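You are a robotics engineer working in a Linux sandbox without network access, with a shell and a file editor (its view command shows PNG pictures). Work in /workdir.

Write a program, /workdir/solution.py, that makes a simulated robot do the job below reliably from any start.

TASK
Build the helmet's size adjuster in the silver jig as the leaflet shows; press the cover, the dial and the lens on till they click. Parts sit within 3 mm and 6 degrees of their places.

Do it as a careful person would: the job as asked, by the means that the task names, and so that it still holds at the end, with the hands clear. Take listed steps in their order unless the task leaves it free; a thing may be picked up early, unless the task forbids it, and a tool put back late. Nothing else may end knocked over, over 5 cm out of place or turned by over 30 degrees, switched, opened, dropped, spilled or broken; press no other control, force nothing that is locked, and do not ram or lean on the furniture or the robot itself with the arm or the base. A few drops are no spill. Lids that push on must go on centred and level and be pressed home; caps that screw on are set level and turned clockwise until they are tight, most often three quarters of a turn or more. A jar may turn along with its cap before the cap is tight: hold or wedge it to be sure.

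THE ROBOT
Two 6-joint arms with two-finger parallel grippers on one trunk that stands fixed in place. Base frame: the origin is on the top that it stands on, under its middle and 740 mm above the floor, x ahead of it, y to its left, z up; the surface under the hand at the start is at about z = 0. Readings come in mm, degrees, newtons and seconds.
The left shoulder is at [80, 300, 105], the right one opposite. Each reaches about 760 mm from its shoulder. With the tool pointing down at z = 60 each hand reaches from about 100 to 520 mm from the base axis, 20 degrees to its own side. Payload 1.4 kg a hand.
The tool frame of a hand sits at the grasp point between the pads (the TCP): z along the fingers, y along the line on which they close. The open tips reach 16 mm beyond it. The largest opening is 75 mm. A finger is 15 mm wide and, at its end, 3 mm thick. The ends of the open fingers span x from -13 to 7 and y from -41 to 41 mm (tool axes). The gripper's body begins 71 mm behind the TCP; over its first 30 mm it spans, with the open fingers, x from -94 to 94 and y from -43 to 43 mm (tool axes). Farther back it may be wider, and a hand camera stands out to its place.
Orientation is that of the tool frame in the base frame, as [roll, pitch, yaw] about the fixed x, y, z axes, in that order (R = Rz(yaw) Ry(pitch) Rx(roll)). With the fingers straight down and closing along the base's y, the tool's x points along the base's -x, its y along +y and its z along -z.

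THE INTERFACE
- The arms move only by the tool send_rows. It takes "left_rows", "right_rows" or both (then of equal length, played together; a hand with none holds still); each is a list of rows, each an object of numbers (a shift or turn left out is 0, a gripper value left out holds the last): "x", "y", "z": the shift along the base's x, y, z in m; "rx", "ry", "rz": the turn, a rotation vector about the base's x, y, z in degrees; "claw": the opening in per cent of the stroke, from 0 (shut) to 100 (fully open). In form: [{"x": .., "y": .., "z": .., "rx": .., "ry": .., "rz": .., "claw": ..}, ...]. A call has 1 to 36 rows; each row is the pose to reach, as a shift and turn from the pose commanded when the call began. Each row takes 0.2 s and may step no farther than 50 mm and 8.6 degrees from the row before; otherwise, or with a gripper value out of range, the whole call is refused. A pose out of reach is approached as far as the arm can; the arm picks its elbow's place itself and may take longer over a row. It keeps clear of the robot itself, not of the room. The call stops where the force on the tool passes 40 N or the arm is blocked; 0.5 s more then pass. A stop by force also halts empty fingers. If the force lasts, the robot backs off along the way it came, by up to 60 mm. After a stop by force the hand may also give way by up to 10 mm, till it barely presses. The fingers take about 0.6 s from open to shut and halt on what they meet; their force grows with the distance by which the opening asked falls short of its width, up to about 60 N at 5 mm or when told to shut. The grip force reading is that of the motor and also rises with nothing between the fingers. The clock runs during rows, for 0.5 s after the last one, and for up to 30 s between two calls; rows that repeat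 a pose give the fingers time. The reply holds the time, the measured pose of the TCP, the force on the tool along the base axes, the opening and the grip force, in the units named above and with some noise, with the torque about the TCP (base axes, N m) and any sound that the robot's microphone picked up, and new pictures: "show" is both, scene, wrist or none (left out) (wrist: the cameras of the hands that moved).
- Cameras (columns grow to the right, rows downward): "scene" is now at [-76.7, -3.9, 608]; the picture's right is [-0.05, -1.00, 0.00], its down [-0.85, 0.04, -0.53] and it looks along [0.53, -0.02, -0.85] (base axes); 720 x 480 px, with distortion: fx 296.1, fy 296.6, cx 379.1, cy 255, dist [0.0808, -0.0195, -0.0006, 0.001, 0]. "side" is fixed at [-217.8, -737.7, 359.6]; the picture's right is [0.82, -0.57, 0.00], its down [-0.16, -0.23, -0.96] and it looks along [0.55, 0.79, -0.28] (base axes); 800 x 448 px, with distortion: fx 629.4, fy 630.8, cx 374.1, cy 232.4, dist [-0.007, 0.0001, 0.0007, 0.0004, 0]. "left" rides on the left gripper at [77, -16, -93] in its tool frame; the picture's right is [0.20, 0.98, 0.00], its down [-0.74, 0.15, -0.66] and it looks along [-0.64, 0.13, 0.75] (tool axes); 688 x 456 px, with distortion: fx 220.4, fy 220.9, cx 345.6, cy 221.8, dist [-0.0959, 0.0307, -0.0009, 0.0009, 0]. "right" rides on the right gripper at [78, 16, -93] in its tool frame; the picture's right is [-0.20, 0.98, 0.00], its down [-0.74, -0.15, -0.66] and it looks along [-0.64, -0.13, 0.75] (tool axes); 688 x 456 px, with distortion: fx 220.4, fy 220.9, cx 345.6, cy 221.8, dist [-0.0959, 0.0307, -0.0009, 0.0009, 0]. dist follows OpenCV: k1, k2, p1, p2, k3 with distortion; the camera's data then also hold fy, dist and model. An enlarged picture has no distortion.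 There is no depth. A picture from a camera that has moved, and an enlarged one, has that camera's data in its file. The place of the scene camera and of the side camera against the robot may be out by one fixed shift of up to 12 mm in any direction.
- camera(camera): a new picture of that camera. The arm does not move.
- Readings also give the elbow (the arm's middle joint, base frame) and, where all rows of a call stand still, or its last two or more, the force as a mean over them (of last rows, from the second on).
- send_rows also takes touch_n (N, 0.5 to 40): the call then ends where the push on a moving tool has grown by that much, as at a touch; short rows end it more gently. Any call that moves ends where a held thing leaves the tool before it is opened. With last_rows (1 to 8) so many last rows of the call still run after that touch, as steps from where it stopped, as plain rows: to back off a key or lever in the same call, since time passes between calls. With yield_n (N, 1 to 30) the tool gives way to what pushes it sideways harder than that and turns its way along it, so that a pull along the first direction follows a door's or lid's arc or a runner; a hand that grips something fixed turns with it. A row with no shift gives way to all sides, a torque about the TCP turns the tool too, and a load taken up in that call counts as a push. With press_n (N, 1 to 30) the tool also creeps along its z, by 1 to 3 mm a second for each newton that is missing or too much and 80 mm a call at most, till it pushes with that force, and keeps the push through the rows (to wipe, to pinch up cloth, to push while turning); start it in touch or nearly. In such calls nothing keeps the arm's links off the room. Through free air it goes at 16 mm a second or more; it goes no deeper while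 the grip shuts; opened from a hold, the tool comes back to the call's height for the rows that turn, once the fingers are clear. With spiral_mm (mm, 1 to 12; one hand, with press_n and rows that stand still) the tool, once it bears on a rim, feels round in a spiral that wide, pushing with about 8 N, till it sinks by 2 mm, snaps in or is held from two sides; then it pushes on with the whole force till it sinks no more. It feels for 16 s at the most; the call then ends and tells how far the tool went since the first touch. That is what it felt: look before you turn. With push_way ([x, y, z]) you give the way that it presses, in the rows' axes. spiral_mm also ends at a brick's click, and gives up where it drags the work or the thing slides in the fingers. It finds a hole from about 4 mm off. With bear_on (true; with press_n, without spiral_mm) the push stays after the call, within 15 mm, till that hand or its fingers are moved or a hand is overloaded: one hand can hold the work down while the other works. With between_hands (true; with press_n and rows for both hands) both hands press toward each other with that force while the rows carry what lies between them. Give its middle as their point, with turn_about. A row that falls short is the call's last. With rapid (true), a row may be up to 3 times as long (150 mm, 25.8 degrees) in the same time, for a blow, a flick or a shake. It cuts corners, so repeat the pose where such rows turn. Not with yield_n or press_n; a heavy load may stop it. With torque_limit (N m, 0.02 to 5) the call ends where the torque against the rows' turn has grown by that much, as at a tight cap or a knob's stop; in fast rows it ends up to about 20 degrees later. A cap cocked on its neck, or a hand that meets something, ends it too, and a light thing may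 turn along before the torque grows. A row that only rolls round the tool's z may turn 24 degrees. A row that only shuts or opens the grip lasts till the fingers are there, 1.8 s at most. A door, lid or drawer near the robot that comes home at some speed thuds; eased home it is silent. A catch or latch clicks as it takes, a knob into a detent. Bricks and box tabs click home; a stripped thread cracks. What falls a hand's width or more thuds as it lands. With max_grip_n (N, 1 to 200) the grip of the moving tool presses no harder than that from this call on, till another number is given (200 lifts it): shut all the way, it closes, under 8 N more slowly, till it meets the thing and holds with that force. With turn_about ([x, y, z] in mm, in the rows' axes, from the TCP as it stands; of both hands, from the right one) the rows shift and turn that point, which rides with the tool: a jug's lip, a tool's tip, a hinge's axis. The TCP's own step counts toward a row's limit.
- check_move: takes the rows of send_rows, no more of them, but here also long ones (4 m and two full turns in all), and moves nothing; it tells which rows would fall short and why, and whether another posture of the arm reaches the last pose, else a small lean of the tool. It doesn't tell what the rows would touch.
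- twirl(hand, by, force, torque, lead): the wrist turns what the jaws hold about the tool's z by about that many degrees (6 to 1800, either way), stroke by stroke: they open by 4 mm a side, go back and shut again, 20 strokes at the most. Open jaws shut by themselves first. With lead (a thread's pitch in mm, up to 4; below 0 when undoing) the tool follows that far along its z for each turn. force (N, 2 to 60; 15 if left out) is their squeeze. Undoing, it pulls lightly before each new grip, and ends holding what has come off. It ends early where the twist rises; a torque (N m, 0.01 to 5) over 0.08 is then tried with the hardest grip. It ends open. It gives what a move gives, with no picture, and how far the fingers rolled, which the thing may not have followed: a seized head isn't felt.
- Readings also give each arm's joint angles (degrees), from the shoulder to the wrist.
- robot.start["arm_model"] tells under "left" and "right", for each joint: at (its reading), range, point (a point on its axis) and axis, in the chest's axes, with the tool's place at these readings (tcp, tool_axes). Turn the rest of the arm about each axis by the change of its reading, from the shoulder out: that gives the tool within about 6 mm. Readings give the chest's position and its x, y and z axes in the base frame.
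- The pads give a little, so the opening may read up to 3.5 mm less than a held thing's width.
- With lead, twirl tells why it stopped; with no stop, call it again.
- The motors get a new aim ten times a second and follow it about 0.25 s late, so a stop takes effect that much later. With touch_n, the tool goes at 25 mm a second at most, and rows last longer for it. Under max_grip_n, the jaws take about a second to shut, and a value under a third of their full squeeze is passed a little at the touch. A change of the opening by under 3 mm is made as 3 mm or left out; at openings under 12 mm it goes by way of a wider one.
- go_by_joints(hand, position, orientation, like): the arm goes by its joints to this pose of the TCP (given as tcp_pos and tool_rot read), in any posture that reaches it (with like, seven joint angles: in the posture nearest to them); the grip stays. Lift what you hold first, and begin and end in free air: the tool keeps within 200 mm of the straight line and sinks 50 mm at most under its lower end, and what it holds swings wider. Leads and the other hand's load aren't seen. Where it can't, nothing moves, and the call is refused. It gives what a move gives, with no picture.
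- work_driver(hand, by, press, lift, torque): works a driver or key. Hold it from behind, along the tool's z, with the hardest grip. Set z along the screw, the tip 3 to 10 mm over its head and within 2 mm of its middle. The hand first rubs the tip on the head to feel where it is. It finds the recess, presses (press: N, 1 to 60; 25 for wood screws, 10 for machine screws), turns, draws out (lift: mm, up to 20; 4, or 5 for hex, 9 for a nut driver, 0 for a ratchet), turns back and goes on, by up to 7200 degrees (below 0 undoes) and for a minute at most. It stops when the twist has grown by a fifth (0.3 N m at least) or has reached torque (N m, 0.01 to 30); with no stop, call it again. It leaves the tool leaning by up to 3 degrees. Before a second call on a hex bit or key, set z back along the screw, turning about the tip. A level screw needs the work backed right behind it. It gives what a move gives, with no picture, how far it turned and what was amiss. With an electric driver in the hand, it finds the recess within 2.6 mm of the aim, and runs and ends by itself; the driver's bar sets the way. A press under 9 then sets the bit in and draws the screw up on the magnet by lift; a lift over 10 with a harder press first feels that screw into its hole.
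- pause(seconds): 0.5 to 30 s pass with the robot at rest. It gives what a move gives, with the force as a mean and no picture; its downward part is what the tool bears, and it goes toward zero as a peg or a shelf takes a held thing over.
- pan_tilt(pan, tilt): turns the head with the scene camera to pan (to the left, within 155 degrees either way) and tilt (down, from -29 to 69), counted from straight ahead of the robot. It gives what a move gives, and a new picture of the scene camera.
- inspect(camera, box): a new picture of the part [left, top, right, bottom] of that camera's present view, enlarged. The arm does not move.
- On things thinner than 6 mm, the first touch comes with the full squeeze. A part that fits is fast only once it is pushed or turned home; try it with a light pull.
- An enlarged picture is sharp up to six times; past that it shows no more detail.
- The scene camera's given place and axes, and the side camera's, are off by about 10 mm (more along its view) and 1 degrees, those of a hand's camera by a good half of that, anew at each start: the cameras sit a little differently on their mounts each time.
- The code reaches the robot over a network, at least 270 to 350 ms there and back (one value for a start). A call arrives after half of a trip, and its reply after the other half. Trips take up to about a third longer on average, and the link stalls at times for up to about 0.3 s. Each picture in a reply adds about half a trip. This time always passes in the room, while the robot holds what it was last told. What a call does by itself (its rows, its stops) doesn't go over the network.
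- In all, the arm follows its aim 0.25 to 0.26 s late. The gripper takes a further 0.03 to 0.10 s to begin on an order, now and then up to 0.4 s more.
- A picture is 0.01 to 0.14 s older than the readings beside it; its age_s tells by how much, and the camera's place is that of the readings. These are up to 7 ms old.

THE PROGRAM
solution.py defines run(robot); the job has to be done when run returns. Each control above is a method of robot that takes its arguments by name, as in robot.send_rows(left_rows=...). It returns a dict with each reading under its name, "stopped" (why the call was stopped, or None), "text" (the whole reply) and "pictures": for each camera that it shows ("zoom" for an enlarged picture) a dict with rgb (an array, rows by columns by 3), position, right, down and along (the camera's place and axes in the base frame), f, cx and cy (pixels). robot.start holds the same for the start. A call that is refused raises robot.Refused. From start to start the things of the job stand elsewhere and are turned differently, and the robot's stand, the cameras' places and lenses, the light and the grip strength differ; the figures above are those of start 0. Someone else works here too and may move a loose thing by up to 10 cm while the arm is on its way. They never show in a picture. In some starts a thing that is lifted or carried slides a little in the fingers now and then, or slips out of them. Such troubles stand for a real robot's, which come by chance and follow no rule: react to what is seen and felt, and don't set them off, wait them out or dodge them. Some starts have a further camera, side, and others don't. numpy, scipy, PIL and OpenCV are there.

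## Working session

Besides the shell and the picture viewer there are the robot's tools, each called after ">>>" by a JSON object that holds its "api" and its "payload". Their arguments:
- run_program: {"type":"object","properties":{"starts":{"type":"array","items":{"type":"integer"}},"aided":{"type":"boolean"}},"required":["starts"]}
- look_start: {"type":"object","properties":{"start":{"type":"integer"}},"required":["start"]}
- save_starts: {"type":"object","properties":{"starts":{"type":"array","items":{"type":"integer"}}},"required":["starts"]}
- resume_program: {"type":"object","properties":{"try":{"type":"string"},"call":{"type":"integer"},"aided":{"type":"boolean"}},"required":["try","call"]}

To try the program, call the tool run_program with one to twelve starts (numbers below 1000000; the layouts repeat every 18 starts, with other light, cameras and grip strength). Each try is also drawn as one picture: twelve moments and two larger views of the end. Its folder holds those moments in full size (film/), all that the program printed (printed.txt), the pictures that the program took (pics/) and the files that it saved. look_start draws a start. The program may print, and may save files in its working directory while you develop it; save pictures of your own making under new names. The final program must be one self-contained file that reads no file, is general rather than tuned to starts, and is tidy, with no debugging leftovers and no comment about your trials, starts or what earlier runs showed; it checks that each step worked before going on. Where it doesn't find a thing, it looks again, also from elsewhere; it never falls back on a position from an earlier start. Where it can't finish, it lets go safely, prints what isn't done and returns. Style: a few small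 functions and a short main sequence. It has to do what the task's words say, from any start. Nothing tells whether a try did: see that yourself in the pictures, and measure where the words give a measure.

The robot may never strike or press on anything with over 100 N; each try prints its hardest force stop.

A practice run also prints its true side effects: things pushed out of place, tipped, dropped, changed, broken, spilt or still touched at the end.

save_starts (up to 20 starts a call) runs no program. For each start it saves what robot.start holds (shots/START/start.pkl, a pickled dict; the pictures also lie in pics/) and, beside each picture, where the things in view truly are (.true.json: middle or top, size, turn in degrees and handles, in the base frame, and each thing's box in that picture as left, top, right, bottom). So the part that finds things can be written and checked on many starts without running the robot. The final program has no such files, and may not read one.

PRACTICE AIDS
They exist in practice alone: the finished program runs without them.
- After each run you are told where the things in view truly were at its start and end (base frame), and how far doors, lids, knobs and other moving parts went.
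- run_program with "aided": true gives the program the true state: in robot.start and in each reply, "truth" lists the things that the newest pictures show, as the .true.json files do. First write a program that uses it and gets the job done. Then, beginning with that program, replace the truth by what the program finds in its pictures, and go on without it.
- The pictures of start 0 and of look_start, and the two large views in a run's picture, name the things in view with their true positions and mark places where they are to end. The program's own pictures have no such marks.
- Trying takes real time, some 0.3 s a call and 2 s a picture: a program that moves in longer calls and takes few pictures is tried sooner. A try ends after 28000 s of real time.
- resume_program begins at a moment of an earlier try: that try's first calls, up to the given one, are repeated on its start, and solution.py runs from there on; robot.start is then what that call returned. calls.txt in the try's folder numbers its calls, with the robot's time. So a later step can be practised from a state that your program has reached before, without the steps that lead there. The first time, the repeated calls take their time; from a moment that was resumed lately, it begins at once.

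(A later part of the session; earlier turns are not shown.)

```bash
cd /workdir && cat src/g_job.py
```

```text
# ---------------------------------------------------------------- keeping track of the bench

PARKED = (120, 280, 180)  # swing outward, radius and height of the wrist
ASIDE = PARKED, (0, 380, 175)
SWEEP = [(x, y, 0) for x in (50, 220, 400) for y in (-480, -290, -100, 100, 290, 480) if (x, abs(y)) != (50, 290)]
SURE = 1.2        # a part that showed less clearly than this is looked at from nearby first
CONFIRMED = 0.47  # a thing counts as seen where this share of its edges shows


@dataclass
class Held:
    arm: Arm
    part: Part
    hold: np.ndarray    # the part's pose in the tool frame
    share: float = 1.0  # the share of its edges that showed there

    def pose(self):
        return self.arm.pose() @ self.hold

    def tool_for(self, T, height=0.0):
        return raised(T @ inv(self.hold), height)


class Bench:
    """The robot, and what it knows of the things before it."""

    def __init__(self, robot):
        self.arms = [Arm(robot, side) for side in ("left", "right")]
        self.scene, self.scene_error = Camera(robot, "scene"), np.eye(4)
        self.stand, self.leaflet, self.jig, *self.trays = fixtures()
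        self.parts = parts()
        self.things = [self.stand, self.leaflet, self.jig, *self.trays, *self.parts]
        self.planner = Planner(self.arms, self.things)
        self.held = None
        robot.pan_tilt(pan=0, tilt=60)

    def loose(self):
        return [part for part in self.parts if not part.fitted]

    def screens(self, but=None):
        """The parts on and over the jig, as what may hide something there."""
        placed = [(part, self.held.pose() if self.held and self.held.part is part else part.pose)
                  for part in self.parts if part is not but and part.pose is not None]
        return [(part.detail, T, -0.2 if but and part.fitted else 0.7) for part, T in placed
                if self.jig.distance(T[:3, 3]) < 90]

    def go(self, arm, goal, opening=None, onward=(), least=-40):
        """Take a hand to a pose, from which it has to be able to go onward, with at least so much room on the way."""
        load = (self.held.part, self.held.hold) if self.held and self.held.arm is arm else ()
        for poses in self.planner.routes(arm, goal, least, *load):
            if arm.can_follow([*poses, goal, *onward], opening):
                arm.follow(poses, opening)
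                log_arm(arm, "go room %.0f" % self.planner.route_room, gap(goal, arm.pose()))  #DEV
                return
        raise NoWay(f"the {arm.side} arm finds no way")

    def looks_at(self, arm, place):
        """Take the empty hand to one pose after the other from which its camera sees a place."""
        for lookout in itertools.islice(self.planner.lookouts(arm, place), 4):
            with contextlib.suppress(NoWay):
                self.go(arm, lookout, 75, least=15)
                yield

    def park(self, arm, place=PARKED):
        goal = arm.tool([place[0] * arm.sign, *place[1:], 0, 0, 0])
        if norm(gap(arm.pose(), goal)) > 40:
            self.go(arm, goal)

    def overview(self):
        """A picture of the whole bench, tied to the base frame by the arms' base plates."""
        view = self.scene.panorama()
        T, share = locate(self.stand.shape, view, np.eye(4), 50, (12, 12, 15, 0.7, 0.7, 1), 2)
        log("  stand %.2f" % share, gap(np.eye(4), T))  #DEV
        if share > 0.65:
            self.scene_error = T
        view.T = inv(self.scene_error) @ view.T
        return view

    def search(self, view):
        """Look in a view for all that hasn't been seen clearly; the plain grey parts come last."""
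        search = Search(view, [(self.stand.shape, np.eye(4), -20)] + [(arm.bulk(), np.eye(4), 0) for arm in self.arms])
        loose, supports = sorted(self.loose(), key=lambda part: part.colour is None), []
        for thing in [thing for thing in self.things if thing not in loose] + loose:
            if thing.clarity < 1:
                found = search.find(thing, supports if thing in loose else [])
                thing.clarity, thing.pose = max([(thing.clarity, thing.pose), *found], key=FIRST)
            if thing.clarity > 0:
                search.claim(thing)
                if thing is self.leaflet:
                    search.masks.append((thing.shape, thing.pose, 0))
                elif thing is not self.stand and (thing not in loose or thing.edge and thing.colour):
                    supports.append(thing)
        log_search(self, view)  #DEV

    def survey(self, wanted):
        """Find the loose things anew, with the arms in one place after the other till the wanted ones are clear."""
        for thing in self.leaflet, *self.loose():
            thing.clarity = 0.0
        for place in ASIDE:
            for arm in self.arms:
                self.park(arm, place)
            self.search(self.overview())
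            if all(thing.clarity >= 1 for thing in wanted):
                break
        if self.jig.pose is None:
            raise Trouble("the jig isn't to be seen")
        self.jig.pose = upright((*self.jig.pose[:2, 3], 0), yaw_of(self.jig.pose) % 180 - 180)
        bands = [part for part in self.loose() if part.rests is PROPPED and part.clarity >= 1]
        poses = sorted((band.pose for band in bands), key=lambda T: norm(gap(T, self.jig.pose)[:2]))
        for band, T in zip(bands, poses):
            band.pose = T

    def search_below(self, arm, place):
        """A search in the hand camera's view of a place, and the things that are known to lie there."""
        view = arm.look(around(place, 130))
        masks = [(self.stand.shape, np.eye(4), -20), (self.leaflet.shape, self.leaflet.pose, 0), *view.screens]
        search, known = Search(view, [mask for mask in masks if mask[1] is not None]), []
        for thing in self.leaflet, self.jig, *self.trays, *self.parts:
            if thing.clarity >= 1 and thing.distance(place) < 280:
                T, share = locate(thing.shape, view, thing.pose, 18, (8, 8, 3, 1.5, 1.5, 3))
                known.append(replace(thing, pose=T if share > 0.4 else thing.pose))
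                search.claim(known[-1])
        return search, known

    def scout(self, part):
        """Look for a part with the hands' cameras: first where it seemed to be, then all over the bench."""
        last, part.clarity = part.pose, 0.0
        guess = (self.jig.pose if last is None else last)[:3, 3] * (1, 1, 0)
        for place in sorted([guess, *np.array(SWEEP, float)], key=lambda place: norm(place - guess)):
            arm = min(self.arms, key=lambda arm: norm(arm.shoulder - place))
            self.employ(arm)
            for _ in itertools.islice(self.looks_at(arm, place), 1):
                search, known = self.search_below(arm, place)
                found = search.find(part, known)[:3]
                log_scout(search.view, part, known, *(found + [(0, None)])[0])  #DEV
                leads = [(T, 0.55 if clarity < SURE else 0.4, 15) for clarity, T in found if clarity > 0.55]
                if place is guess and last is not None:
                    leads.append((last, 0.55, 35))
                for T, least, within in leads:
                    if sight_part(arm, part, T, least) and part.apart(T, part.pose, search.view.T[:3, 3]) < within:
                        part.clarity, part.misses = SURE, []
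                        return
                part.pose = last
        raise Trouble(f"the {part.name} isn't to be seen")

    def sight_jig(self, arm, rough=False):
        """Correct the arm by where its camera shows the jig."""
        jig = self.jig
        view = arm.look(jig.extent(jig.pose, 15 if rough else 0), self.screens())
        seen, share = (jig.pose, 0) if rough else locate(jig.shape, view, jig.pose, 8, (3, 3, 1.5, 0.7, 0.7, 1), 1)
        if share < 0.6:
            wider = locate(jig.shape, view, jig.pose, 35, (10, 10, 5, 2, 2, 4), 10)
            seen, share = max((seen, share), wider, key=SECOND)
        log_fit("jig", view, jig.shape, jig.pose, seen, share)  #DEV
        if share < CONFIRMED:
            raise Trouble("the jig doesn't look as it should")
        arm.correct(seen, jig.pose)

    def employ(self, arm):
        """Get the other arm out of the way, and let this one take its bearings if it has none."""
        self.park(next(other for other in self.arms if other is not arm))
        if arm.oriented:
            return
        for _ in self.looks_at(arm, self.jig.pose[:3, 3]):
            with contextlib.suppress(Trouble):
                arm.calibrate()
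                self.sight_jig(arm, rough=True)
                arm.oriented = True
                log("  error", arm.side, arm.error)  #DEV
                return
        raise Trouble(f"the {arm.side} arm can't take its bearings")


# ---------------------------------------------------------------- picking up and setting down

def gripping(arm, part):
    return -5 < arm.opening() - part.grip[2] < 3


def leans_of(part, T):
    """Other ways, as turns in its own frame, in which a part may rest that is thought to be at T."""
    if toppled(T):
        return [rot(T[2, :3], a) for a in (0, 10, -10, 180, 170, -170)]
    roll, pitch = np.minimum(12, 400 / np.abs(part.shape.points).max(axis=0)[1::-1])
    leans = [rot("x", a) for a in (0, roll, -roll)] + [rot("y", a) for a in (pitch, -pitch)]
    return leans + [R @ rot("z", 180) for R in leans if part.rests is PROPPED]


def sight_part(arm, part, T, least=CONFIRMED, rough=True):
    """Measure with the hand's camera where a part lies that is expected at T. Returns whether it showed."""
    T = lying(T) if toppled(T) else T
    shape, view = part.looks(T), arm.look(part.extent(T, 28 if rough else 5))
    if rough:
        seen, share = locate(shape, view, T, 32, (10, 10, 7, 3, 3, 4), 12 if part.round else 6, leans_of(part, T))
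    else:
        seen, share = locate(shape, view, T, 4, (2, 2, 1, 1.5, 1.5, 2), 12 * toppled(T))
    log_fit(part.name + (" rough" if rough else " fine"), view, shape, T, seen, share)  #DEV
    if share < least:
        part.misses.append(T[:3, 3])
    else:
        part.pose = lying(seen) if toppled(T) else seen
    return share >= least


def sight_held(held, view):
    """Measure how a part sits in the fingers; if it doesn't show as well as before, it may have slid."""
    shape, expected = held.part.looks(held.pose()), held.pose()
    seen, share = fit(shape, [view], expected, (0.7, 0.7, 0.5, 1, 1, 1), (3, 2, 1.5, 1, 1))
    if share < 0.9 * held.share:
        leans = [rot(held.hold[1, :3], angle) for angle in (0, 5, -5, 11, -11, 18, -18)]
        seen, share = max((seen, share), locate(shape, view, expected, 8, [2] * 6, 0, leans), key=SECOND)
    log_fit(held.part.name + " held", view, shape, expected, seen, share)  #DEV
    if share < CONFIRMED or not gripping(held.arm, held.part):
        raise Trouble(f"the {held.part.name} isn't held as it should be")
    held.hold, held.share = inv(held.arm.pose()) @ seen, share


def reach_for(bench, part, height):
    """Take an open hand to this height over a part, for the best grasp to which there is a way. Returns the grasp."""
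    for _ in range(40):
        grasp = bench.planner.pick(part, bench.jig.pose)
        log_plan(bench, part, grasp)  #DEV
        arm, T = grasp.arm, part.pose @ grasp.tool
        bench.employ(arm)
        part.attempts.append((arm, T))
        try:
            opening = 0 if grasp.drags else part.grip[2] + GAP
            bench.go(arm, backed(T, height), opening, onward=[backed(T, -3), raised(T, 28)])
            return grasp
        except NoWay:
            part.barred.append(part.attempts.pop())
    raise Trouble(f"the {part.name} is out of reach")


def approach(bench, part):
    """Bring a hand just over a part, and measure the part from there. Returns the grasp."""
    clear = part.shape.corners()[:, 2].max() - part.grip[1] + 3
    for _ in range(4):
        grasp, thought = reach_for(bench, part, clear + 20), part.pose
        if not sight_part(grasp.arm, part, thought):
            break
        twist = upright((0, 0, 0), -yaw_of(inv(thought) @ part.pose) * part.round)
        T = part.pose @ twist @ grasp.tool
        if norm(gap(thought, part.pose @ twist)) < 12 and grasp.arm.slack(T, backed(T, clear)) > 1:
            if grasp.arm.can_follow([backed(T, clear), backed(T, -2)]):
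                grasp.arm.settle(backed(T, clear), 1.5, 2, 1.5)
                if not sight_part(grasp.arm, part, part.pose, rough=False):
                    break
                return replace(grasp, tool=twist @ grasp.tool)
        part.attempts.pop()
    raise Trouble(f"the {part.name} isn't where it seemed to be")


def drag(bench, part, touch):
    """Pull a part over the bench with the fingertips on its top."""
    arm, T = touch.arm, part.pose @ touch.tool
    ways = bench.planner.ways_out(part, touch, bench.jig.pose)
    way = next((way for way in ways if arm.can_follow([T, moved(T, way / 2), moved(T, way)])), None)
    log("  drag", way)  #DEV
    if way is None:
        raise Trouble(f"there is no room to move the {part.name}")
    arm.settle(raised(T, 4), 1.5, 2, 3)
    arm.press(4)
    log_arm(arm, "touch", gap(T, arm.pose()))  #DEV
    arm.follow(arm.between(arm.pose(), moved(arm.pose(), way), 0.1), press_n=4, push_way=[0, 0, -1])
    log_arm(arm, "dragged", gap(T, arm.pose()))  #DEV
    arm.ease()
    arm.move(raised(arm.pose(), 30))
    if not sight_part(arm, part, moved(part.pose, way)):
        raise Trouble(f"the {part.name} didn't follow the fingers")


def take(bench, part, grasp):
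    """Pick a part up."""
    arm, T = grasp.arm, part.pose @ grasp.tool
    arm.move(backed(T, 3), 0.3)
    arm.settle(T, 1.0, 0.8, 1.2, tries=8)
    held = Held(arm, part, inv(arm.pose()) @ part.pose)
    log_arm(arm, "grasp", gap(T, arm.pose()))  #DEV
    if norm(gap(T, arm.pose())[:3]) > 4:
        raise Trouble(f"the fingers don't get round the {part.name}")
    arm.grip(0)
    log_arm(arm, "shut")  #DEV
    if not gripping(arm, part):
        raise Trouble(f"the fingers missed the {part.name}")
    bench.held = held
    arm.move(raised(arm.pose(), 28))
    sight_held(held, arm.look(part.extent(held.pose(), 6)))
    part.attempts.pop()
    return held


def let_go(bench):
    arm, part = bench.held.arm, bench.held.part
    arm.ease()
    arm.grip(max(arm.opening() + 6, part.grip[2] + GAP))
    log_arm(arm, "open")  #DEV
    bench.held = None
    arm.move(backed(arm.pose(), 32))


def set_down(bench, held):
    """Put the held part in a free place on the bench."""
    arm, goal = held.arm, bench.planner.spot(held.arm, held.part, held.hold, bench.jig.pose)
    log("  spot", goal[:3, 3], round(yaw_of(goal)), round(tilt_of(goal)))  #DEV
    bench.go(arm, held.tool_for(goal, 28))
    arm.settle(held.tool_for(goal, 7), 3, 2, 3)
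    for _ in range(3):
        if arm.load() < 3:
            arm.press(3, rows=6)
            log_arm(arm, "touch", gap(goal, held.pose()))  #DEV
    held.part.pose = at_rest(held.pose())
    let_go(bench)


def free_hands(bench):
    """Put down what is held, and take the hands away from the work."""
    held = bench.held
    if held:
        held.part.pose = at_rest(held.pose())
        held.arm.ease()
        held.arm.move(raised(held.arm.pose(), 25))
        if held.arm.opening() > 3:
            set_down(bench, held)
        bench.held = None
    for arm in bench.arms:
        if arm.pose()[2, 3] < 70:
            arm.ease()
            arm.grip(arm.opening() + 8)
            arm.move(backed(arm.pose(), 32))


# ---------------------------------------------------------------- building

PROBES = [rot("z", 137.5 * k) @ (0.45 * math.sqrt(k), 0, 0) for k in range(24)]  # a spiral round the aim


def sight_seated(bench, part, view, reach):
    """Where a part in the jig shows if it sits at the height that is expected, and the share of its edges that show."""
    view.screens += bench.screens(but=part)
    doubt = 0.7, 0.7, 0.1, 0.1, 0.1, 3 if part.round else 1
    seen, share = locate(part.detail, view, part.pose, reach, doubt, 12 * part.round)
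    log_fit(part.name + " seated", view, part.detail, part.pose, seen, share)  #DEV
    return upright((*seen[:2, 3], part.pose[2, 3]), yaw_of(seen)), share


def align(bench, held, goal, height):
    """Bring the held part to this height over its seat, looking at the jig, at the part and at what it goes onto,
    till the looks tell nothing new. Returns the seat."""
    arm, part = held.arm, held.part
    base = next((other for other in bench.parts if other.name == part.onto), None)
    for _ in range(3):
        arm.settle(held.tool_for(goal, height), 1.2, 1.5, 1.0, tries=4)
        before = held.pose()
        bench.sight_jig(arm)
        view = arm.look(np.r_[part.extent(held.pose(), 6), part.extent(raised(goal, -8), 6)])
        sight_held(held, view)
        if arm.slack(held.tool_for(goal), held.tool_for(goal, height)) < 1 or lean_of(inv(held.hold)) > 24:
            raise Trouble(f"the {part.name} has turned in the fingers")
        if base:
            T, share = sight_seated(bench, base, view, 1)
            if share > CONFIRMED and norm(gap(bench.jig.pose, T)[:2]) < 2:
                base.pose = T
            goal = moved(goal, gap(goal, base.pose)[:3] * (1, 1, 0))
        if norm(gap(before, held.pose())) < 2:
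            break
    return goal


def lower(held, goal):
    """Lower the held part till it bears on something; twist a round one that catches. Returns whether it went in."""
    arm, part = held.arm, held.part

    def home():
        miss = gap(goal, held.pose())
        return miss[2] < (3.5 if part.push else 2.5) and norm(miss[:2]) < 4.5

    arm.settle(held.tool_for(goal, part.entry + 3), 0.5, 1.2, 0.4, tries=5)
    log_arm(arm, "ready", gap(goal, held.pose()))  #DEV
    for height in np.linspace(part.entry + 3, 0, math.ceil(part.entry / 6 + 1.5))[1:]:
        if arm.load() < 4:
            arm.move(held.tool_for(goal, height), 0.15)
            log_arm(arm, "down %.0f" % height, gap(goal, held.pose()))  #DEV
    arm.press(6)
    log_arm(arm, "press", gap(goal, held.pose()))  #DEV
    if part.round and not home():
        arm.wring(held.pose()[:3, 3], 6)
        log_arm(arm, "wring", gap(goal, held.pose()))  #DEV
    return home()


def insert(bench, held, goal):
    """Put the held part into its seat and let go of it. If it catches, lift it and try a little to the side."""
    arm, part = held.arm, held.part
    top = max(apply(thing.pose, thing.shape.corners())[:, 2].max() for thing in bench.things
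              if thing is bench.jig or thing in bench.parts and thing.fitted)
    hover = max(part.entry + 16, top - goal[2, 3] + 10)
    bench.go(arm, held.tool_for(goal, hover))
    goal = align(bench, held, goal, hover)
    for offset in PROBES:
        log("  probe", offset)  #DEV
        goal = align(bench, held, goal, part.entry + 4)
        if lower(held, moved(goal, offset)):
            part.pose = goal
            return let_go(bench)
        arm.ease()
        arm.move(raised(arm.pose(), 5))
    raise Trouble(f"the {part.name} won't go in")


def sits_right(bench, arm, part):
    """Look whether a part sits in its seat; one that sits too high or askew seems to lie to the side."""
    goal = part.pose
    part.pose = raised(goal, 1.2 * bool(part.push and not arm.clicked))
    bench.sight_jig(arm)
    T, share = sight_seated(bench, part, arm.look(part.extent(part.pose, 10)), 5 if part.round else 18)
    miss = gap(part.pose, T)
    in_place = norm(gap(bench.jig.pose @ part.seat, T)[:2]) < 2.6
    right = share > CONFIRMED and in_place and (part.round or abs(miss[5]) < 4)
    part.pose = upright(goal[:3, 3] + 0.7 * miss[:3], yaw_of(T)) if right else goal
    return right


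def press_home(arm, part):
    """Press on the middle of a part with the fingertips till it clicks."""
    opening, level = part.push
    turns = [downward(yaw, tilt) for yaw in range(0, 360, 15) for tilt in (0, 8, 16)]
    T = min((pose(R, apply(part.pose, (0, 0, level)) - R @ FINGERTIP) for R in turns),
            key=lambda T: strain(arm, T, raised(T, 25)) + lean_of(T) + 0.1 * norm(gap(T, arm.pose())[3:]))
    arm.follow(arm.between(arm.pose(), raised(T, 22), 0.5), opening)
    arm.settle(raised(T, 5), 0.8, 1.5, 3)
    for force, rows in (5, 6), (14, 6), (24, 8), (30, 14):
        if not arm.clicked:
            arm.press(force, rows)
            log_arm(arm, "push %d" % force, gap(T, arm.pose()))  #DEV
    for _ in range(5):
        if not arm.clicked and arm.load() < 35 and not arm.reply["stopped"]:
            arm.send([np.r_[0, 0, -2.0 * k, 0, 0, 0] for k in (1, 2, 2)])
            log_arm(arm, "more", gap(T, arm.pose()))  #DEV
    arm.ease()
    log_arm(arm, "eased", gap(T, arm.pose()))  #DEV
    arm.move(raised(arm.pose(), 25))


def finish(bench, arm, part):
    """See that a part sits in its seat, and press it till it clicks if it has to; if in doubt, look from elsewhere."""
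    for _ in itertools.chain([None], bench.looks_at(arm, part.pose[:3, 3])):
        with contextlib.suppress(Trouble):
            if sits_right(bench, arm, part):
                if part.push and not arm.clicked:
                    press_home(arm, part)
                if arm.clicked or not part.push:
                    break
        log("  DOUBT", part.name)  #DEV
    else:
        if not (part.push and arm.clicked):
            raise Trouble(f"the {part.name} doesn't sit right")
    part.fitted, part.clarity = True, math.inf


def doubtful(part):
    return part.clarity < SURE or part.missed_at(part.pose)


def advance(bench, part):
    """Carry a part, or one that is in its way, to its next place."""
    planner, jig = bench.planner, bench.jig.pose
    if doubtful(part) or toppled(part.pose):
        bench.scout(part)
    blocker = (planner.in_the_way(part, part.pose, 0) or planner.in_the_way(part, raised(jig @ part.seat, -5), 5)
               or planner.pick(part, jig).blocker)
    if blocker and doubtful(blocker):
        return bench.scout(blocker)
    grasp = approach(bench, blocker or part)
    if grasp.drags:
        return drag(bench, blocker or part, grasp)
    held = take(bench, blocker or part, grasp)
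    cost, goal, blocker = planner.seating(held.arm, held.part, held.hold, jig)
    log("  seating %.0f" % cost, blocker and blocker.name)  #DEV
    if held.part is not part or cost == math.inf or blocker:
        return set_down(bench, held)
    held.arm.clicked = False
    insert(bench, held, goal)
    finish(bench, held.arm, part)


def fit_part(bench, part):
    look_again = part.clarity < SURE
    for _ in range(14):
        try:
            if look_again:
                free_hands(bench)
                bench.survey([part])
                look_again = False
            snapshot(bench, part)  #DEV
            advance(bench, part)
        except Trouble as trouble:
            print(f"Trying again, as {trouble}.")
            log("TROUBLE", trouble)  #DEV
            look_again = True
        if part.fitted:
            return
    raise Trouble(f"the {part.name} could not be fitted")


def withdraw(bench):
    """Leave the hands empty and clear of the work."""
    for _ in range(3):
        with contextlib.suppress(Trouble):
            free_hands(bench)
            for arm in bench.arms:
                bench.park(arm)
            return
    print("The hands could not be taken clear.")


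def run(robot):
    robot = Counted(robot)  #DEV
    if RESUME: return resume(robot)  #DEV
    bench = Bench(robot)
    try:
        bench.survey(bench.things)
        for part in bench.parts:
            log("==", part.name, "t=%.0f" % max(a.reply["clock"] for a in bench.arms))  #DEV
            fit_part(bench, part)
        print("The size adjuster is built.")
    except Trouble as trouble:
        print(f"Stopped, as {trouble}. Not fitted:", ", ".join(part.name for part in bench.loose()))
    withdraw(bench)
    log("end t=%.0f" % max(a.reply["clock"] for a in bench.arms))  #DEV
```

```bash
cd /workdir && cat src/f_plan.py
```

```text
# ---------------------------------------------------------------- choosing grasps, places and routes

GAP = 11.0       # the open fingers are this much wider than a part
REGRASP = 30.0   # the cost of setting a part down to take it anew; costs are about degrees of tilt
DRAG = 120.0     # the cost of dragging it to where it can be taken


@dataclass
class Grasp:
    arm: Arm = None
    tool: np.ndarray = None  # the tool's pose in the part's frame
    cost: float = math.inf
    blocker: Part = None     # what has to be moved first
    drags: bool = False      # the shut fingertips only bear on the part


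@functools.cache
def hand_points(shut, opening):
    """Points on the fingers, all along their stroke, and on the gripper's body; and the room that each needs."""
    profile = [(5.6, 16), (0, 16), (-5.2, 16), (-10.7, 10.4), (-16, 4.8), (-27, -7), (-38, -20), (-50, -32),
               (5.6, 8), (5.6, 0), (5.6, -10), (5.6, -30), (5.6, -52), (-8, 3), (-14, -10)]
    fingers = [(x, k * y, z) for x, z in profile for k in (-1, 1)
               for y in np.linspace(shut / 2 + 1, opening / 2 + np.interp(-z, (-16, 10.7, 53), (2.8, 7.6, 25.2)), 3)]
    body = list(itertools.product(spaced(94, 14), spaced(43, 15), [-71]))
    body += itertools.product((-94, 0, 94), (-43, 43), [-105])
    return np.array(fingers + body), np.r_[np.zeros(len(fingers)), np.full(len(body), 12.0)]


def grasp_of(part, yaw, tilt):
    """The tool's pose in the frame of a part; a hand that takes it from the side reaches past its axis."""
    R, lift = downward(yaw, tilt), 5.5 * abs(math.sin(math.radians(tilt)))
    x, z, _ = part.grip
    return backed(pose(R, (x, 0, z + lift) - R @ FINGERTIP), -np.interp(abs(tilt), (60, LYING), (0, 3.5)))


def lean_of(T):
    """How far a tool pose leans from pointing straight down."""
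    return 180 - tilt_of(T)


def strain(arm, T, *others):
    """How awkward a tool pose is for an arm, which also has to reach the other poses."""
    slack = arm.slack(T, *others)
    if slack < 1.5:
        return math.inf
    _, radius, _, _, _, roll = arm.posture(T)
    return max(0, 10 - slack) + 12 * max(0, 3.5 - slack) + 0.02 * abs(roll) + 0.02 * abs(radius - 300)


class Planner:
    def __init__(self, arms, things):
        self.arms, self.things = arms, things

    def others(self, part, loose=False):
        return [thing for thing in self.things if thing is not part and thing.pose is not None
                and (not loose or isinstance(thing, Part) and not thing.fitted)]

    def room(self, arm, T, part, opening, load=()):
        """How near the arm and a load (points, tool frame) come to anything but the part, and to what."""
        points, margins = hand_points(min(opening, part.grip[2]) if part else 0, opening)
        bones = arm.bones(T)
        limbs = np.linspace(bones[1:-1], bones[2:], 4).reshape(-1, 3)
        points = np.vstack([apply(T, np.vstack([points, *load])) + (0, 0, 3), limbs])
        margins = np.r_[margins, np.zeros(len(points) - len(margins) - len(limbs)), np.full(len(limbs), 50)]
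        gaps = [((thing.distance(points) - margins).min(), thing) for thing in self.others(part)]
        return min(gaps + [((points[:, 2] - margins).min(), None)], key=FIRST)

    def crowding(self, arm, T, part, shut=False):
        """The cost of a tight fit for the hand, and the loose part to be moved first, if there is one."""
        room, thing = self.room(arm, T, part, 0 if shut else part.grip[2] + GAP)
        if room < 0.5 and thing in self.others(part, loose=True):
            return 25, thing
        return 7 * max(0, 4 - room) if room > -15 else math.inf, None

    def in_the_way(self, part, T, margin):
        """A loose part that would come within margin of this one, on its way up from T."""
        points = np.vstack([apply(raised(T, height), part.shape.points[::4]) for height in (5, 10, 15)])
        return next((thing for thing in self.others(part, loose=True) if thing.distance(points).min() < margin), None)

    def seating(self, arm, part, hold, jig):
        """Cost and pose for putting a part, held in this way, into the jig; and the part in the way of the hand."""
        goals = [jig @ part.seat @ upright((0, 0, 0), turn) for turn in part.turns]
        lean = lean_of(goals[0] @ inv(hold))
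        costs = [(strain(arm, T, raised(T, part.entry + 22)), goal) for goal in goals for T in [goal @ inv(hold)]]
        cost, goal = min(costs, key=FIRST)
        if lean > 21 or cost == math.inf:
            return math.inf, None, None
        crowding, blocker = self.crowding(arm, goal @ inv(hold), part)
        return (cost + lean + crowding if crowding < 28 else math.inf), goal, blocker

    def grasps(self, part, place, jig):
        """Every kind of grasp for a part that lies at a place, with the cost of what follows the pick."""
        tilts = (60, -60, LYING, -LYING) if toppled(place) else (0, 8, -8, 16, -16, 24, -24, 28, -28, 32, -32, 40)
        for arm, yaw, tilt in itertools.product(self.arms, (0,) if len(part.turns) > 1 else (0, 180), tilts):
            tool, regrasp = grasp_of(part, yaw, tilt), REGRASP + abs(tilt) + 60 * (abs(tilt) > 70)
            cost, _, blocker = self.seating(arm, part, inv(tool), jig)
            yield Grasp(arm, tool, cost, blocker) if cost < regrasp + 25 * bool(blocker) else Grasp(arm, tool, regrasp)
            yield from (Grasp(arm, moved(tool, (offset, 0, 0)), regrasp + 15) for offset in part.offsets)

    def touches(self, part):
        """Every way to set the fingertips on a round part's middle, or on a long one's end."""
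        end = 0 if part.round else part.shape.corners()[:, 0].max() - 5
        top = max(z for z in np.arange(0, 30, 0.5) if part.shape.distance(np.array([end, 0, z])) <= 0)
        for arm, x, yaw, tilt, lean in itertools.product(self.arms, {-end, end}, range(0, 360, 30 if end else 360),
                                                         (0, 20, -20, 36, -36), (0, 30, -30)):
            R = downward(yaw, tilt) @ rot("x", lean)
            yield Grasp(arm, pose(R, (x, 0, top + 2) - R @ FINGERTIP), DRAG, drags=True)

    def best_pick(self, part, place, grasps):
        """The cheapest of these grasps, at any of its turns, for a part that lies at a place."""
        options, best = [], Grasp()
        for grasp, turn in itertools.product(grasps, part.turns):
            arm, tool = grasp.arm, upright((0, 0, 0), turn) @ grasp.tool
            T = place @ tool
            cost = grasp.cost + 0.3 * lean_of(T) + strain(arm, T, backed(T, 40), raised(T, 22))
            cost += sum(25 for other, tried in part.attempts if other is arm and norm(gap(tried, T)) < 25)
            if not any(other is arm and norm(gap(tried, T)) < 7 for other, tried in part.barred):
                options.append(replace(grasp, tool=tool, cost=cost))
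        for grasp in sorted(options, key=COST):
            if grasp.cost < best.cost:
                crowding, neighbour = self.crowding(grasp.arm, place @ grasp.tool, part, grasp.drags)
                best = min(best, replace(grasp, cost=grasp.cost + crowding, blocker=neighbour or grasp.blocker), key=COST)
        return best

    def pick(self, part, jig):
        """The best way to take a part, or else to drag it."""
        best = self.best_pick(part, part.pose, self.grasps(part, part.pose, jig))
        if best.cost > DRAG and not toppled(part.pose):
            best = min(best, self.best_pick(part, part.pose, self.touches(part)), key=COST)
        if best.cost == math.inf:
            raise Trouble(f"the {part.name} is out of reach")
        return best

    def ways_out(self, part, touch, jig):
        """Free shifts over the bench for a part that is dragged, first those after which it can best be taken."""
        grasps, options = list(self.grasps(part, part.pose, jig)), []
        stand, *things = self.others(part)
        for angle, length in itertools.product(range(0, 360, 20), (40, 70)):
            way = rot("z", angle) @ (length, 0, 0)
            places = [moved(part.pose, way * k) for k in (0.25, 0.5, 0.75, 1)]
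            points = np.vstack([apply(raised(T, 1), part.shape.points[::5]) for T in places])
            cost = max(self.crowding(touch.arm, T @ touch.tool, part, True)[0] for T in places)
            cost += strain(touch.arm, *(T @ touch.tool for T in places))
            cost += 5 * max(0, 10 - min(thing.distance(points).min() for thing in things))
            cost += min(200, self.best_pick(part, places[-1], grasps).cost) - 0.3 * stand.distance(places[-1][:3, 3])
            options.append((cost, way))
        return [way for cost, way in sorted(options, key=FIRST) if cost < math.inf]

    def spot(self, arm, part, hold, jig):
        """A free place on the bench for a part held in this way, from which it can well be taken further.
        A part that is held aslant is put down leaning, one that is held from the side is put down lying."""
        slant = lean_of(inv(hold))
        lean = rot(unit(np.cross(inv(hold)[:3, 2], (0, 0, -1))), slant if slant > 70 else np.clip(slant - 39, 0, 20))
        grasps = list(self.grasps(part, pose(lean), jig))
        least = min(map(COST, grasps))
        grasps = [replace(grasp, cost=grasp.cost - least) for grasp in grasps if grasp.cost < least + 25]
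        here, outline, options = arm.pose()[:2, 3], part.shape.points[::5], []
        due = next(thing for thing in self.things if isinstance(thing, Part) and not thing.fitted)
        for x, y in itertools.product(range(130, 470, 30), range(-420, 421, 30)):
            if min(thing.distance(np.array([(x, y, 2.0)])).min() for thing in self.others(part)) > 32:
                way = 0.02 * norm(here - (x, y)) + 0.02 * norm(jig[:2, 3] - (x, y))
                way += 0.3 * max(0, 180 - norm(due.pose[:2, 3] - (x, y))) * (due is not part)
                for yaw in range(0, 360, 20):
                    goal = upright((x, y, 0), yaw) @ pose(lean, (0, 0, -(outline @ lean[2]).min()))
                    options.append((way + strain(arm, goal @ inv(hold), raised(goal @ inv(hold), 40)), yaw, goal))
        best, onward = (math.inf, None), {}
        for cost, yaw, goal in sorted(options, key=FIRST):
            if cost >= best[0]:
                break
            key = (*goal[:2, 3], 0 if part.round and not toppled(goal) else yaw)
            if key not in onward:
                room = min(thing.distance(apply(goal, outline) + (0, 0, 1)).min() for thing in self.others(part))
                onward[key] = 0.5 * max(0, 35 - room) + 10 * max(0, 15 - room)
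                if cost + onward[key] < best[0]:
                    onward[key] += min(60, self.best_pick(part, at_rest(goal), grasps).cost)
            if cost + onward[key] < best[0]:
                cost += onward[key] + self.crowding(arm, raised(goal @ inv(hold), 2), part)[0]
                best = min(best, (cost, goal), key=FIRST)
        if best[1] is None:
            raise Trouble(f"there is no free place for the {part.name}")
        return best[1]

    def lookouts(self, arm, place):
        """Tool poses from which the hand's camera looks down on a place, the handiest first."""
        options = [(strain(arm, T) + 0.1 * back + 0.2 * abs(side), T)
                   for yaw, back, side in itertools.product(range(0, 360, 30), range(0, 250, 60), (0, -70, 70))
                   for T in [pose(downward(yaw), place * (1, 1, 0) + rot("z", yaw) @ (-back, side, 95))]]
        for cost, T in sorted(options, key=FIRST):
            if cost < math.inf and -arm.sign * arm.posture(T)[0] < 70 and self.room(arm, T, None, 75)[0] > 30:
                yield T

    def routes(self, arm, goal, least, part=None, hold=None):
        """Tool poses up, across and down to the goal: the lowest roomy ways first, then those with the least room."""
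        load = [] if hold is None else [apply(hold, part.shape.points[::12])]
        start, tight = arm.pose(), []
        for radius, height in itertools.product((None, 300, 230, 190), (55, 80, 105, 135)):
            ends = [arm.lifted(T, height, radius) for T in (start, goal)]
            ways = [arm.lifted(start, height), *ends, arm.lifted(goal, height)]
            across = [T for A, B in zip(ways, ways[1:]) for T in arm.between(A, B)]
            room = min([self.room(arm, T, part if load else None, 50, load)[0] if arm.slack(T) > 0 else -50
                        for T in across], default=math.inf)
            poses = arm.between(start, ways[0], 0.6) + across + arm.between(ways[-1], goal, 0.6)
            if room > 22:
                self.route_room = room  #DEV
                yield poses
            elif room > least:
                tight.append((room, poses))
        for self.route_room, poses in sorted(tight, key=FIRST, reverse=True): yield poses  #DEV
        return  #DEV
        yield from map(SECOND, sorted(tight, key=FIRST, reverse=True))
```

```bash
cd /workdir && cat src/d_arm.py
```

```text
# ---------------------------------------------------------------- the arms

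FLIP = np.diag([-1.0, 1.0, -1.0])
WRIST_TO_TCP = np.array([44.0, 0.0, 166.3])
UPPER_ARM, FOREARM, FOREARM_BEND = 264.0, 252.2, 13.8
JOINT_RANGE = np.array([(-145, -85, 31.5, -87, -85, -117), (145, 115, 172, 87, 85, 117)])
FINGERTIP = np.array([0.0, 0.0, 16.0])


class Trouble(Exception):
    """A step did not work out."""


class NoWay(Trouble):
    """An arm can't get to a pose; it hasn't moved."""


def downward(yaw=0.0, tilt=0.0):
    """The tool pointing down; tilt leans the fingers away from the hand's camera."""
    return rot("z", yaw) @ rot("y", -tilt) @ FLIP


class Camera:
    def __init__(self, robot, name):
        self.robot, self.name = robot, name
        self.lens = robot.start["pictures"][name]

    @staticmethod
    def pose_of(picture):
        axes = Rotation.from_matrix(np.c_[picture["right"], picture["down"], picture["along"]])
        return pose(axes.as_matrix(), picture["position"])

    def enlarge(self, points):
        """A picture of the part of the view that holds these points, given in the camera's frame."""
        lens, size = self.lens, np.array(self.lens["rgb"].shape[1::-1])
        flat = np.clip(points[:, :2] / np.maximum(points[:, 2:], 1), -1.6, 1.6)
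        K = np.array([[lens["f"], 0, lens["cx"]], [0, lens["fy"], lens["cy"]], [0, 0, 1]])
        pixels = cv2.projectPoints(np.c_[flat, np.ones(len(flat))], np.zeros(3), np.zeros(3), K,
                                   np.array(lens["dist"]))[0][:, 0].clip(0, size)
        extent = size * np.clip((np.ptp(pixels, axis=0) / size).max(), 1 / 6, 1)
        corner = np.clip((pixels.min(axis=0) + pixels.max(axis=0) - extent) / 2, 0, size - extent)
        box = [int(v) for v in np.r_[corner, corner + extent]]
        return self.robot.inspect(camera=self.name, box=box)["pictures"]["zoom"]

    def panorama(self):
        """One sharp picture of the whole bench, pieced together from enlarged ones that are brought to one exposure."""
        f, left, top, width, height = 950.0, -1.02, -0.44, 0.68, 0.48
        rgb = np.zeros((int(2 * height * f), int(3 * width * f), 3), np.float32)
        for u, v in itertools.product(left + width * np.array([1, 0, 2]), (top + height, top)):
            tile = self.enlarge(np.array(rect(u - 0.02, u + width + 0.02, v - 0.01, v + height + 0.01, 1)))
            k = f / tile["f"]
            shift = np.array([[k, 0, -left * f - k * tile["cx"]], [0, k, -top * f - k * tile["cy"]]])
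            piece = cv2.warpAffine(tile["rgb"], shift, rgb.shape[1::-1], flags=cv2.INTER_CUBIC) + np.float32(1)
            covered = cv2.warpAffine(np.ones_like(tile["rgb"][..., 0]), shift, rgb.shape[1::-1])
            covered = cv2.erode(covered, np.ones((7, 7), np.uint8)) > 0
            shared = covered & (rgb[..., 0] > 0)
            gain = np.median(rgb[shared] / piece[shared], axis=0) if shared.any() else 1
            rgb[covered & ~shared] = gain * piece[covered & ~shared]
        return View({"rgb": rgb, "f": f, "cx": -left * f, "cy": -top * f}, self.pose_of(tile))


class Arm:
    """One arm. Its poses are where the hand truly is: the readings, corrected by what its camera has seen."""

    def __init__(self, robot, side):
        self.robot, self.side, self.sign = robot, side, 1 if side == "left" else -1
        self.shoulder = np.array([60.0, 300.0 * self.sign, 105.0])
        self.camera = Camera(robot, side)
        self.reply, self.error = robot.start, np.zeros(6)
        self.clicked = self.oriented = False
        self.mount = inv(self.reading()) @ Camera.pose_of(self.camera.lens)

    def posture(self, T):
        """Swing, radius and height of the wrist, and pitch, lean and roll of the hand, for a tool pose."""
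        x, y, z = apply(T, -WRIST_TO_TCP) - self.shoulder
        swing = math.degrees(math.atan2(y, x))
        M = rot("z", -swing) @ T[:3, :3] @ FLIP
        angles = math.atan2(M[0, 2], M[2, 2]), math.asin(np.clip(-M[1, 2], -1, 1)), math.atan2(M[1, 0], M[1, 1])
        return np.r_[swing, math.hypot(x, y), z, np.degrees(angles)]

    def tool(self, posture):
        swing, radius, height, pitch, lean, roll = posture
        R = rot("z", swing) @ rot("y", pitch) @ rot("x", lean) @ rot("z", roll) @ FLIP
        return pose(R, self.shoulder + rot("z", swing) @ [radius, 0, height] + R @ WRIST_TO_TCP)

    def joints(self, T):
        """The six joint angles for a tool pose, with the wrist's radius and the hand's pitch."""
        swing, radius, height, pitch, lean, roll = self.posture(T) - self.error
        u, v = radius - 20 + 74 * math.sin(math.radians(pitch)), height + 74 * math.cos(math.radians(pitch))
        span = min(max(math.hypot(u, v), 50), UPPER_ARM + FOREARM - 1)
        shoulder = math.degrees(math.atan2(u, v) - math.acos((UPPER_ARM ** 2 + span ** 2 - FOREARM ** 2)
                                                             / (2 * UPPER_ARM * span)))
        elbow = FOREARM_BEND + math.degrees(math.acos((span ** 2 - UPPER_ARM ** 2 - FOREARM ** 2)
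                                                      / (2 * UPPER_ARM * FOREARM)))
        return np.array([swing, shoulder, elbow, pitch + 180 - shoulder - elbow, lean, roll]), radius, pitch

    def slack(self, *poses):
        """How far, in degrees, the arm stays from its joints' limits and its own foot; below 0 out of reach."""
        slacks = []
        for joints, radius, pitch in map(self.joints, poses):
            lean, roll = joints[4] * np.sign(joints[5]), abs(joints[5])
            least_radius = max(145 + 1.5 * pitch + 0.5 * lean + 0.35 * max(0, 70 - roll),
                               207 + 0.6 * pitch - 1.4 * roll)
            slacks += [*(joints - JOINT_RANGE[0]), *(JOINT_RANGE[1] - joints), (radius - least_radius) / 3]
        return min(slacks)

    def bones(self, T):
        """Shoulder, elbow, both wrist joints and the back of the gripper, for a tool pose."""
        (swing, shoulder, *_), _, pitch = self.joints(T)
        turn, wrist = rot("z", swing), apply(T, -WRIST_TO_TCP)
        root = self.shoulder + turn @ (20, 0, 0)
        return np.array([root, root + turn @ rot("y", shoulder) @ (0, 0, UPPER_ARM),
                         wrist + turn @ rot("y", pitch) @ (0, 0, 74), wrist, apply(T, (-44, 0, -110))])

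    def bulk(self):
        """The room that the arm takes up now."""
        s, T = Shape(), self.pose()
        bones = self.bones(T)
        for a, b, r in zip(bones, bones[1:], (30, 46, 46, 46)):
            s.beam(a, b, r)
        s.solid(apply(T, rect(-25, 25, -60, 60, 35) + rect(-110, 110, -70, 70, -70) + rect(-110, 110, -70, 70, -120)))
        return s

    def reading(self):
        angles = self.reply[self.side + "_tool_rot"]
        return pose(Rotation.from_euler("xyz", angles, degrees=True).as_matrix(), self.reply[self.side + "_tcp_pos"])

    def pose(self):
        return self.tool(self.posture(self.reading()) + self.error)

    def opening(self):
        return self.reply[self.side + "_opening"]

    def load(self):
        """How hard the hand bears down."""
        return self.reply[self.side + "_ft_force"][2]

    def correct(self, seen, known):
        """Take in that a thing whose pose is known was seen at another pose."""
        self.error = self.posture(known @ inv(seen) @ self.pose()) - self.posture(self.reading())

    def look(self, points, screens=()):
        T = self.pose()
        picture = self.camera.enlarge(apply(inv(T @ self.mount), points))
        return View(picture, T @ self.mount, [(finger_shape(self.opening()), T, 0.7), *screens])

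    def calibrate(self):
        """Find how the camera sits on the hand, from a picture of the open fingers."""
        picture = self.camera.enlarge(apply(inv(self.mount), around([(0, -40, 0), (0, 40, 0)], 25)))
        T, share = locate(finger_shape(self.opening()), View(picture, self.mount), np.eye(4), 25,
                          (7, 7, 7, 0.6, 0.6, 0.6))
        log("  calibrate", self.side, "%.2f" % share, gap(np.eye(4), T))  #DEV
        if share < 0.7:
            raise Trouble(f"the {self.side} hand's fingers don't show clearly")
        self.mount = inv(T) @ self.mount

    def lifted(self, T, height, radius=None):
        """T raised to at least this height, with the wrist at this radius or as far in as the reach asks for."""
        posture = self.posture(raised(T, max(0, height - T[2, 3])))
        posture[1] = radius or posture[1]
        while self.slack(self.tool(posture)) < 2 and posture[1] > 250:
            posture[1] -= 5
        return self.tool(posture)

    def between(self, A, B, pace=1.0):
        """Tool poses from A to B, a row apart."""
        a, b = self.posture(A), self.posture(B)
        probes = [self.tool(a + (b - a) * k / 8) for k in range(9)]
        steps = np.array([gap(P, Q) for P, Q in zip(probes, probes[1:])]).reshape(-1, 2, 3)
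        n = math.ceil(8 * (np.linalg.norm(steps, axis=2) / (40 * pace, 7.5)).max() - 1e-4)
        return [self.tool(a + (b - a) * k / n) for k in range(1, n + 1)]

    def call(self, control, steps, opening, **options):
        """Hand rows, given as steps from the present pose, to one of the robot's controls."""
        claw = {} if opening is None else {"claw": float(np.clip(opening / 0.755, 0, 100))}
        rows = [dict(zip(("x", "y", "z", "rx", "ry", "rz"), map(float, np.r_[s[:3] / 1000, s[3:]])), **claw)
                for s in steps]
        try:
            return control(**{self.side + "_rows": rows}, **options)
        except self.robot.Refused as refusal:
            raise Trouble(f"a move was refused ({refusal})")

    def send(self, steps, opening=None, **options):
        """Play rows. Returns why they were stopped, if they were."""
        self.reply = self.call(self.robot.send_rows, steps, opening, **options)
        self.clicked |= "heard: snap" in self.reply["text"]
        return self.reply["stopped"]

    def aims(self, poses):
        return [self.tool(self.posture(T) - self.error) for T in poses]

    def can_follow(self, poses, opening=None):
        """Whether the robot finds the way through these poses within reach and clear of itself."""
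        steps = [gap(self.reading(), T) for T in self.aims(poses[::-1 - len(poses) // 36][::-1])]
        for before, step in zip(steps, steps[1:]):
            step[3:] -= 360 * unit(step[3:]) * (norm(step[3:] - before[3:]) > 180)
        text = self.call(self.robot.check_move, steps, opening)["text"]  #DEV
        if "fall short" in text: log("  CHECK", len(steps), self.posture(poses[-1]), text[:260])  #DEV
        return "fall short" not in text  #DEV
        return "fall short" not in self.call(self.robot.check_move, steps, opening)["text"]

    def follow(self, poses, opening=None, **options):
        aims, start = self.aims(poses), self.reading()
        for k in range(0, len(aims), 35):
            chunk = aims[k:k + 35]
            if self.send([gap(start, T) for T in chunk + chunk[-1:]], opening, **options):
                raise Trouble(f"the {self.side} arm was stopped ({self.reply['stopped']})")
            start = chunk[-1]
            if norm(gap(start, self.reading())) > 40:
                raise Trouble(f"the {self.side} arm was held up")

    def move(self, T, pace=0.4):
        self.follow(self.between(self.pose(), T, pace))

    def settle(self, T, within, height, turn=0.8, tries=7):
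        """Go to T and correct till the fingertips are within so many mm of their place, or bear on something."""
        if self.slack(T) < 0.5:
            raise Trouble(f"the {self.side} arm doesn't reach far enough")
        for _ in range(tries):
            now = self.pose()
            miss = np.r_[apply(T, FINGERTIP) - apply(now, FINGERTIP), gap(now, T)[3:]]
            level = norm(miss[3:5]) < 1.0 and abs(miss[5]) < turn
            if level and norm(miss[:2]) < within and abs(miss[2]) < height or self.load() > 6 and miss[2] < 0:
                return
            self.move(moved(now, miss[:3]) if level else T)
        if norm(gap(self.pose(), T)) > 10:
            raise Trouble(f"the {self.side} arm doesn't get to its place")

    def press(self, force, rows=8):
        self.send([np.zeros(6)] * rows, press_n=force, push_way=[0, 0, -1])

    def wring(self, centre, force):
        """Turn to and fro about the upright through a point, while pressing."""
        turns = [pose(rot("z", a), centre - rot("z", a) @ centre) for a in (5, 10, 13, 7, 0, -7, -13, -10, -5, 0)]
        self.follow([turn @ self.pose() for turn in turns], press_n=force, push_way=[0, 0, -1])

    def ease(self):
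        """Take back a push, till the hand barely presses."""
        for _ in range(6):
            if self.load() > 2.5:
                self.send([np.r_[0, 0, 0.7 * self.load() * k, 0, 0, 0] for k in (0.5, 1, 1)])

    def grip(self, opening):
        self.send([np.zeros(6)] * 3, opening)
```

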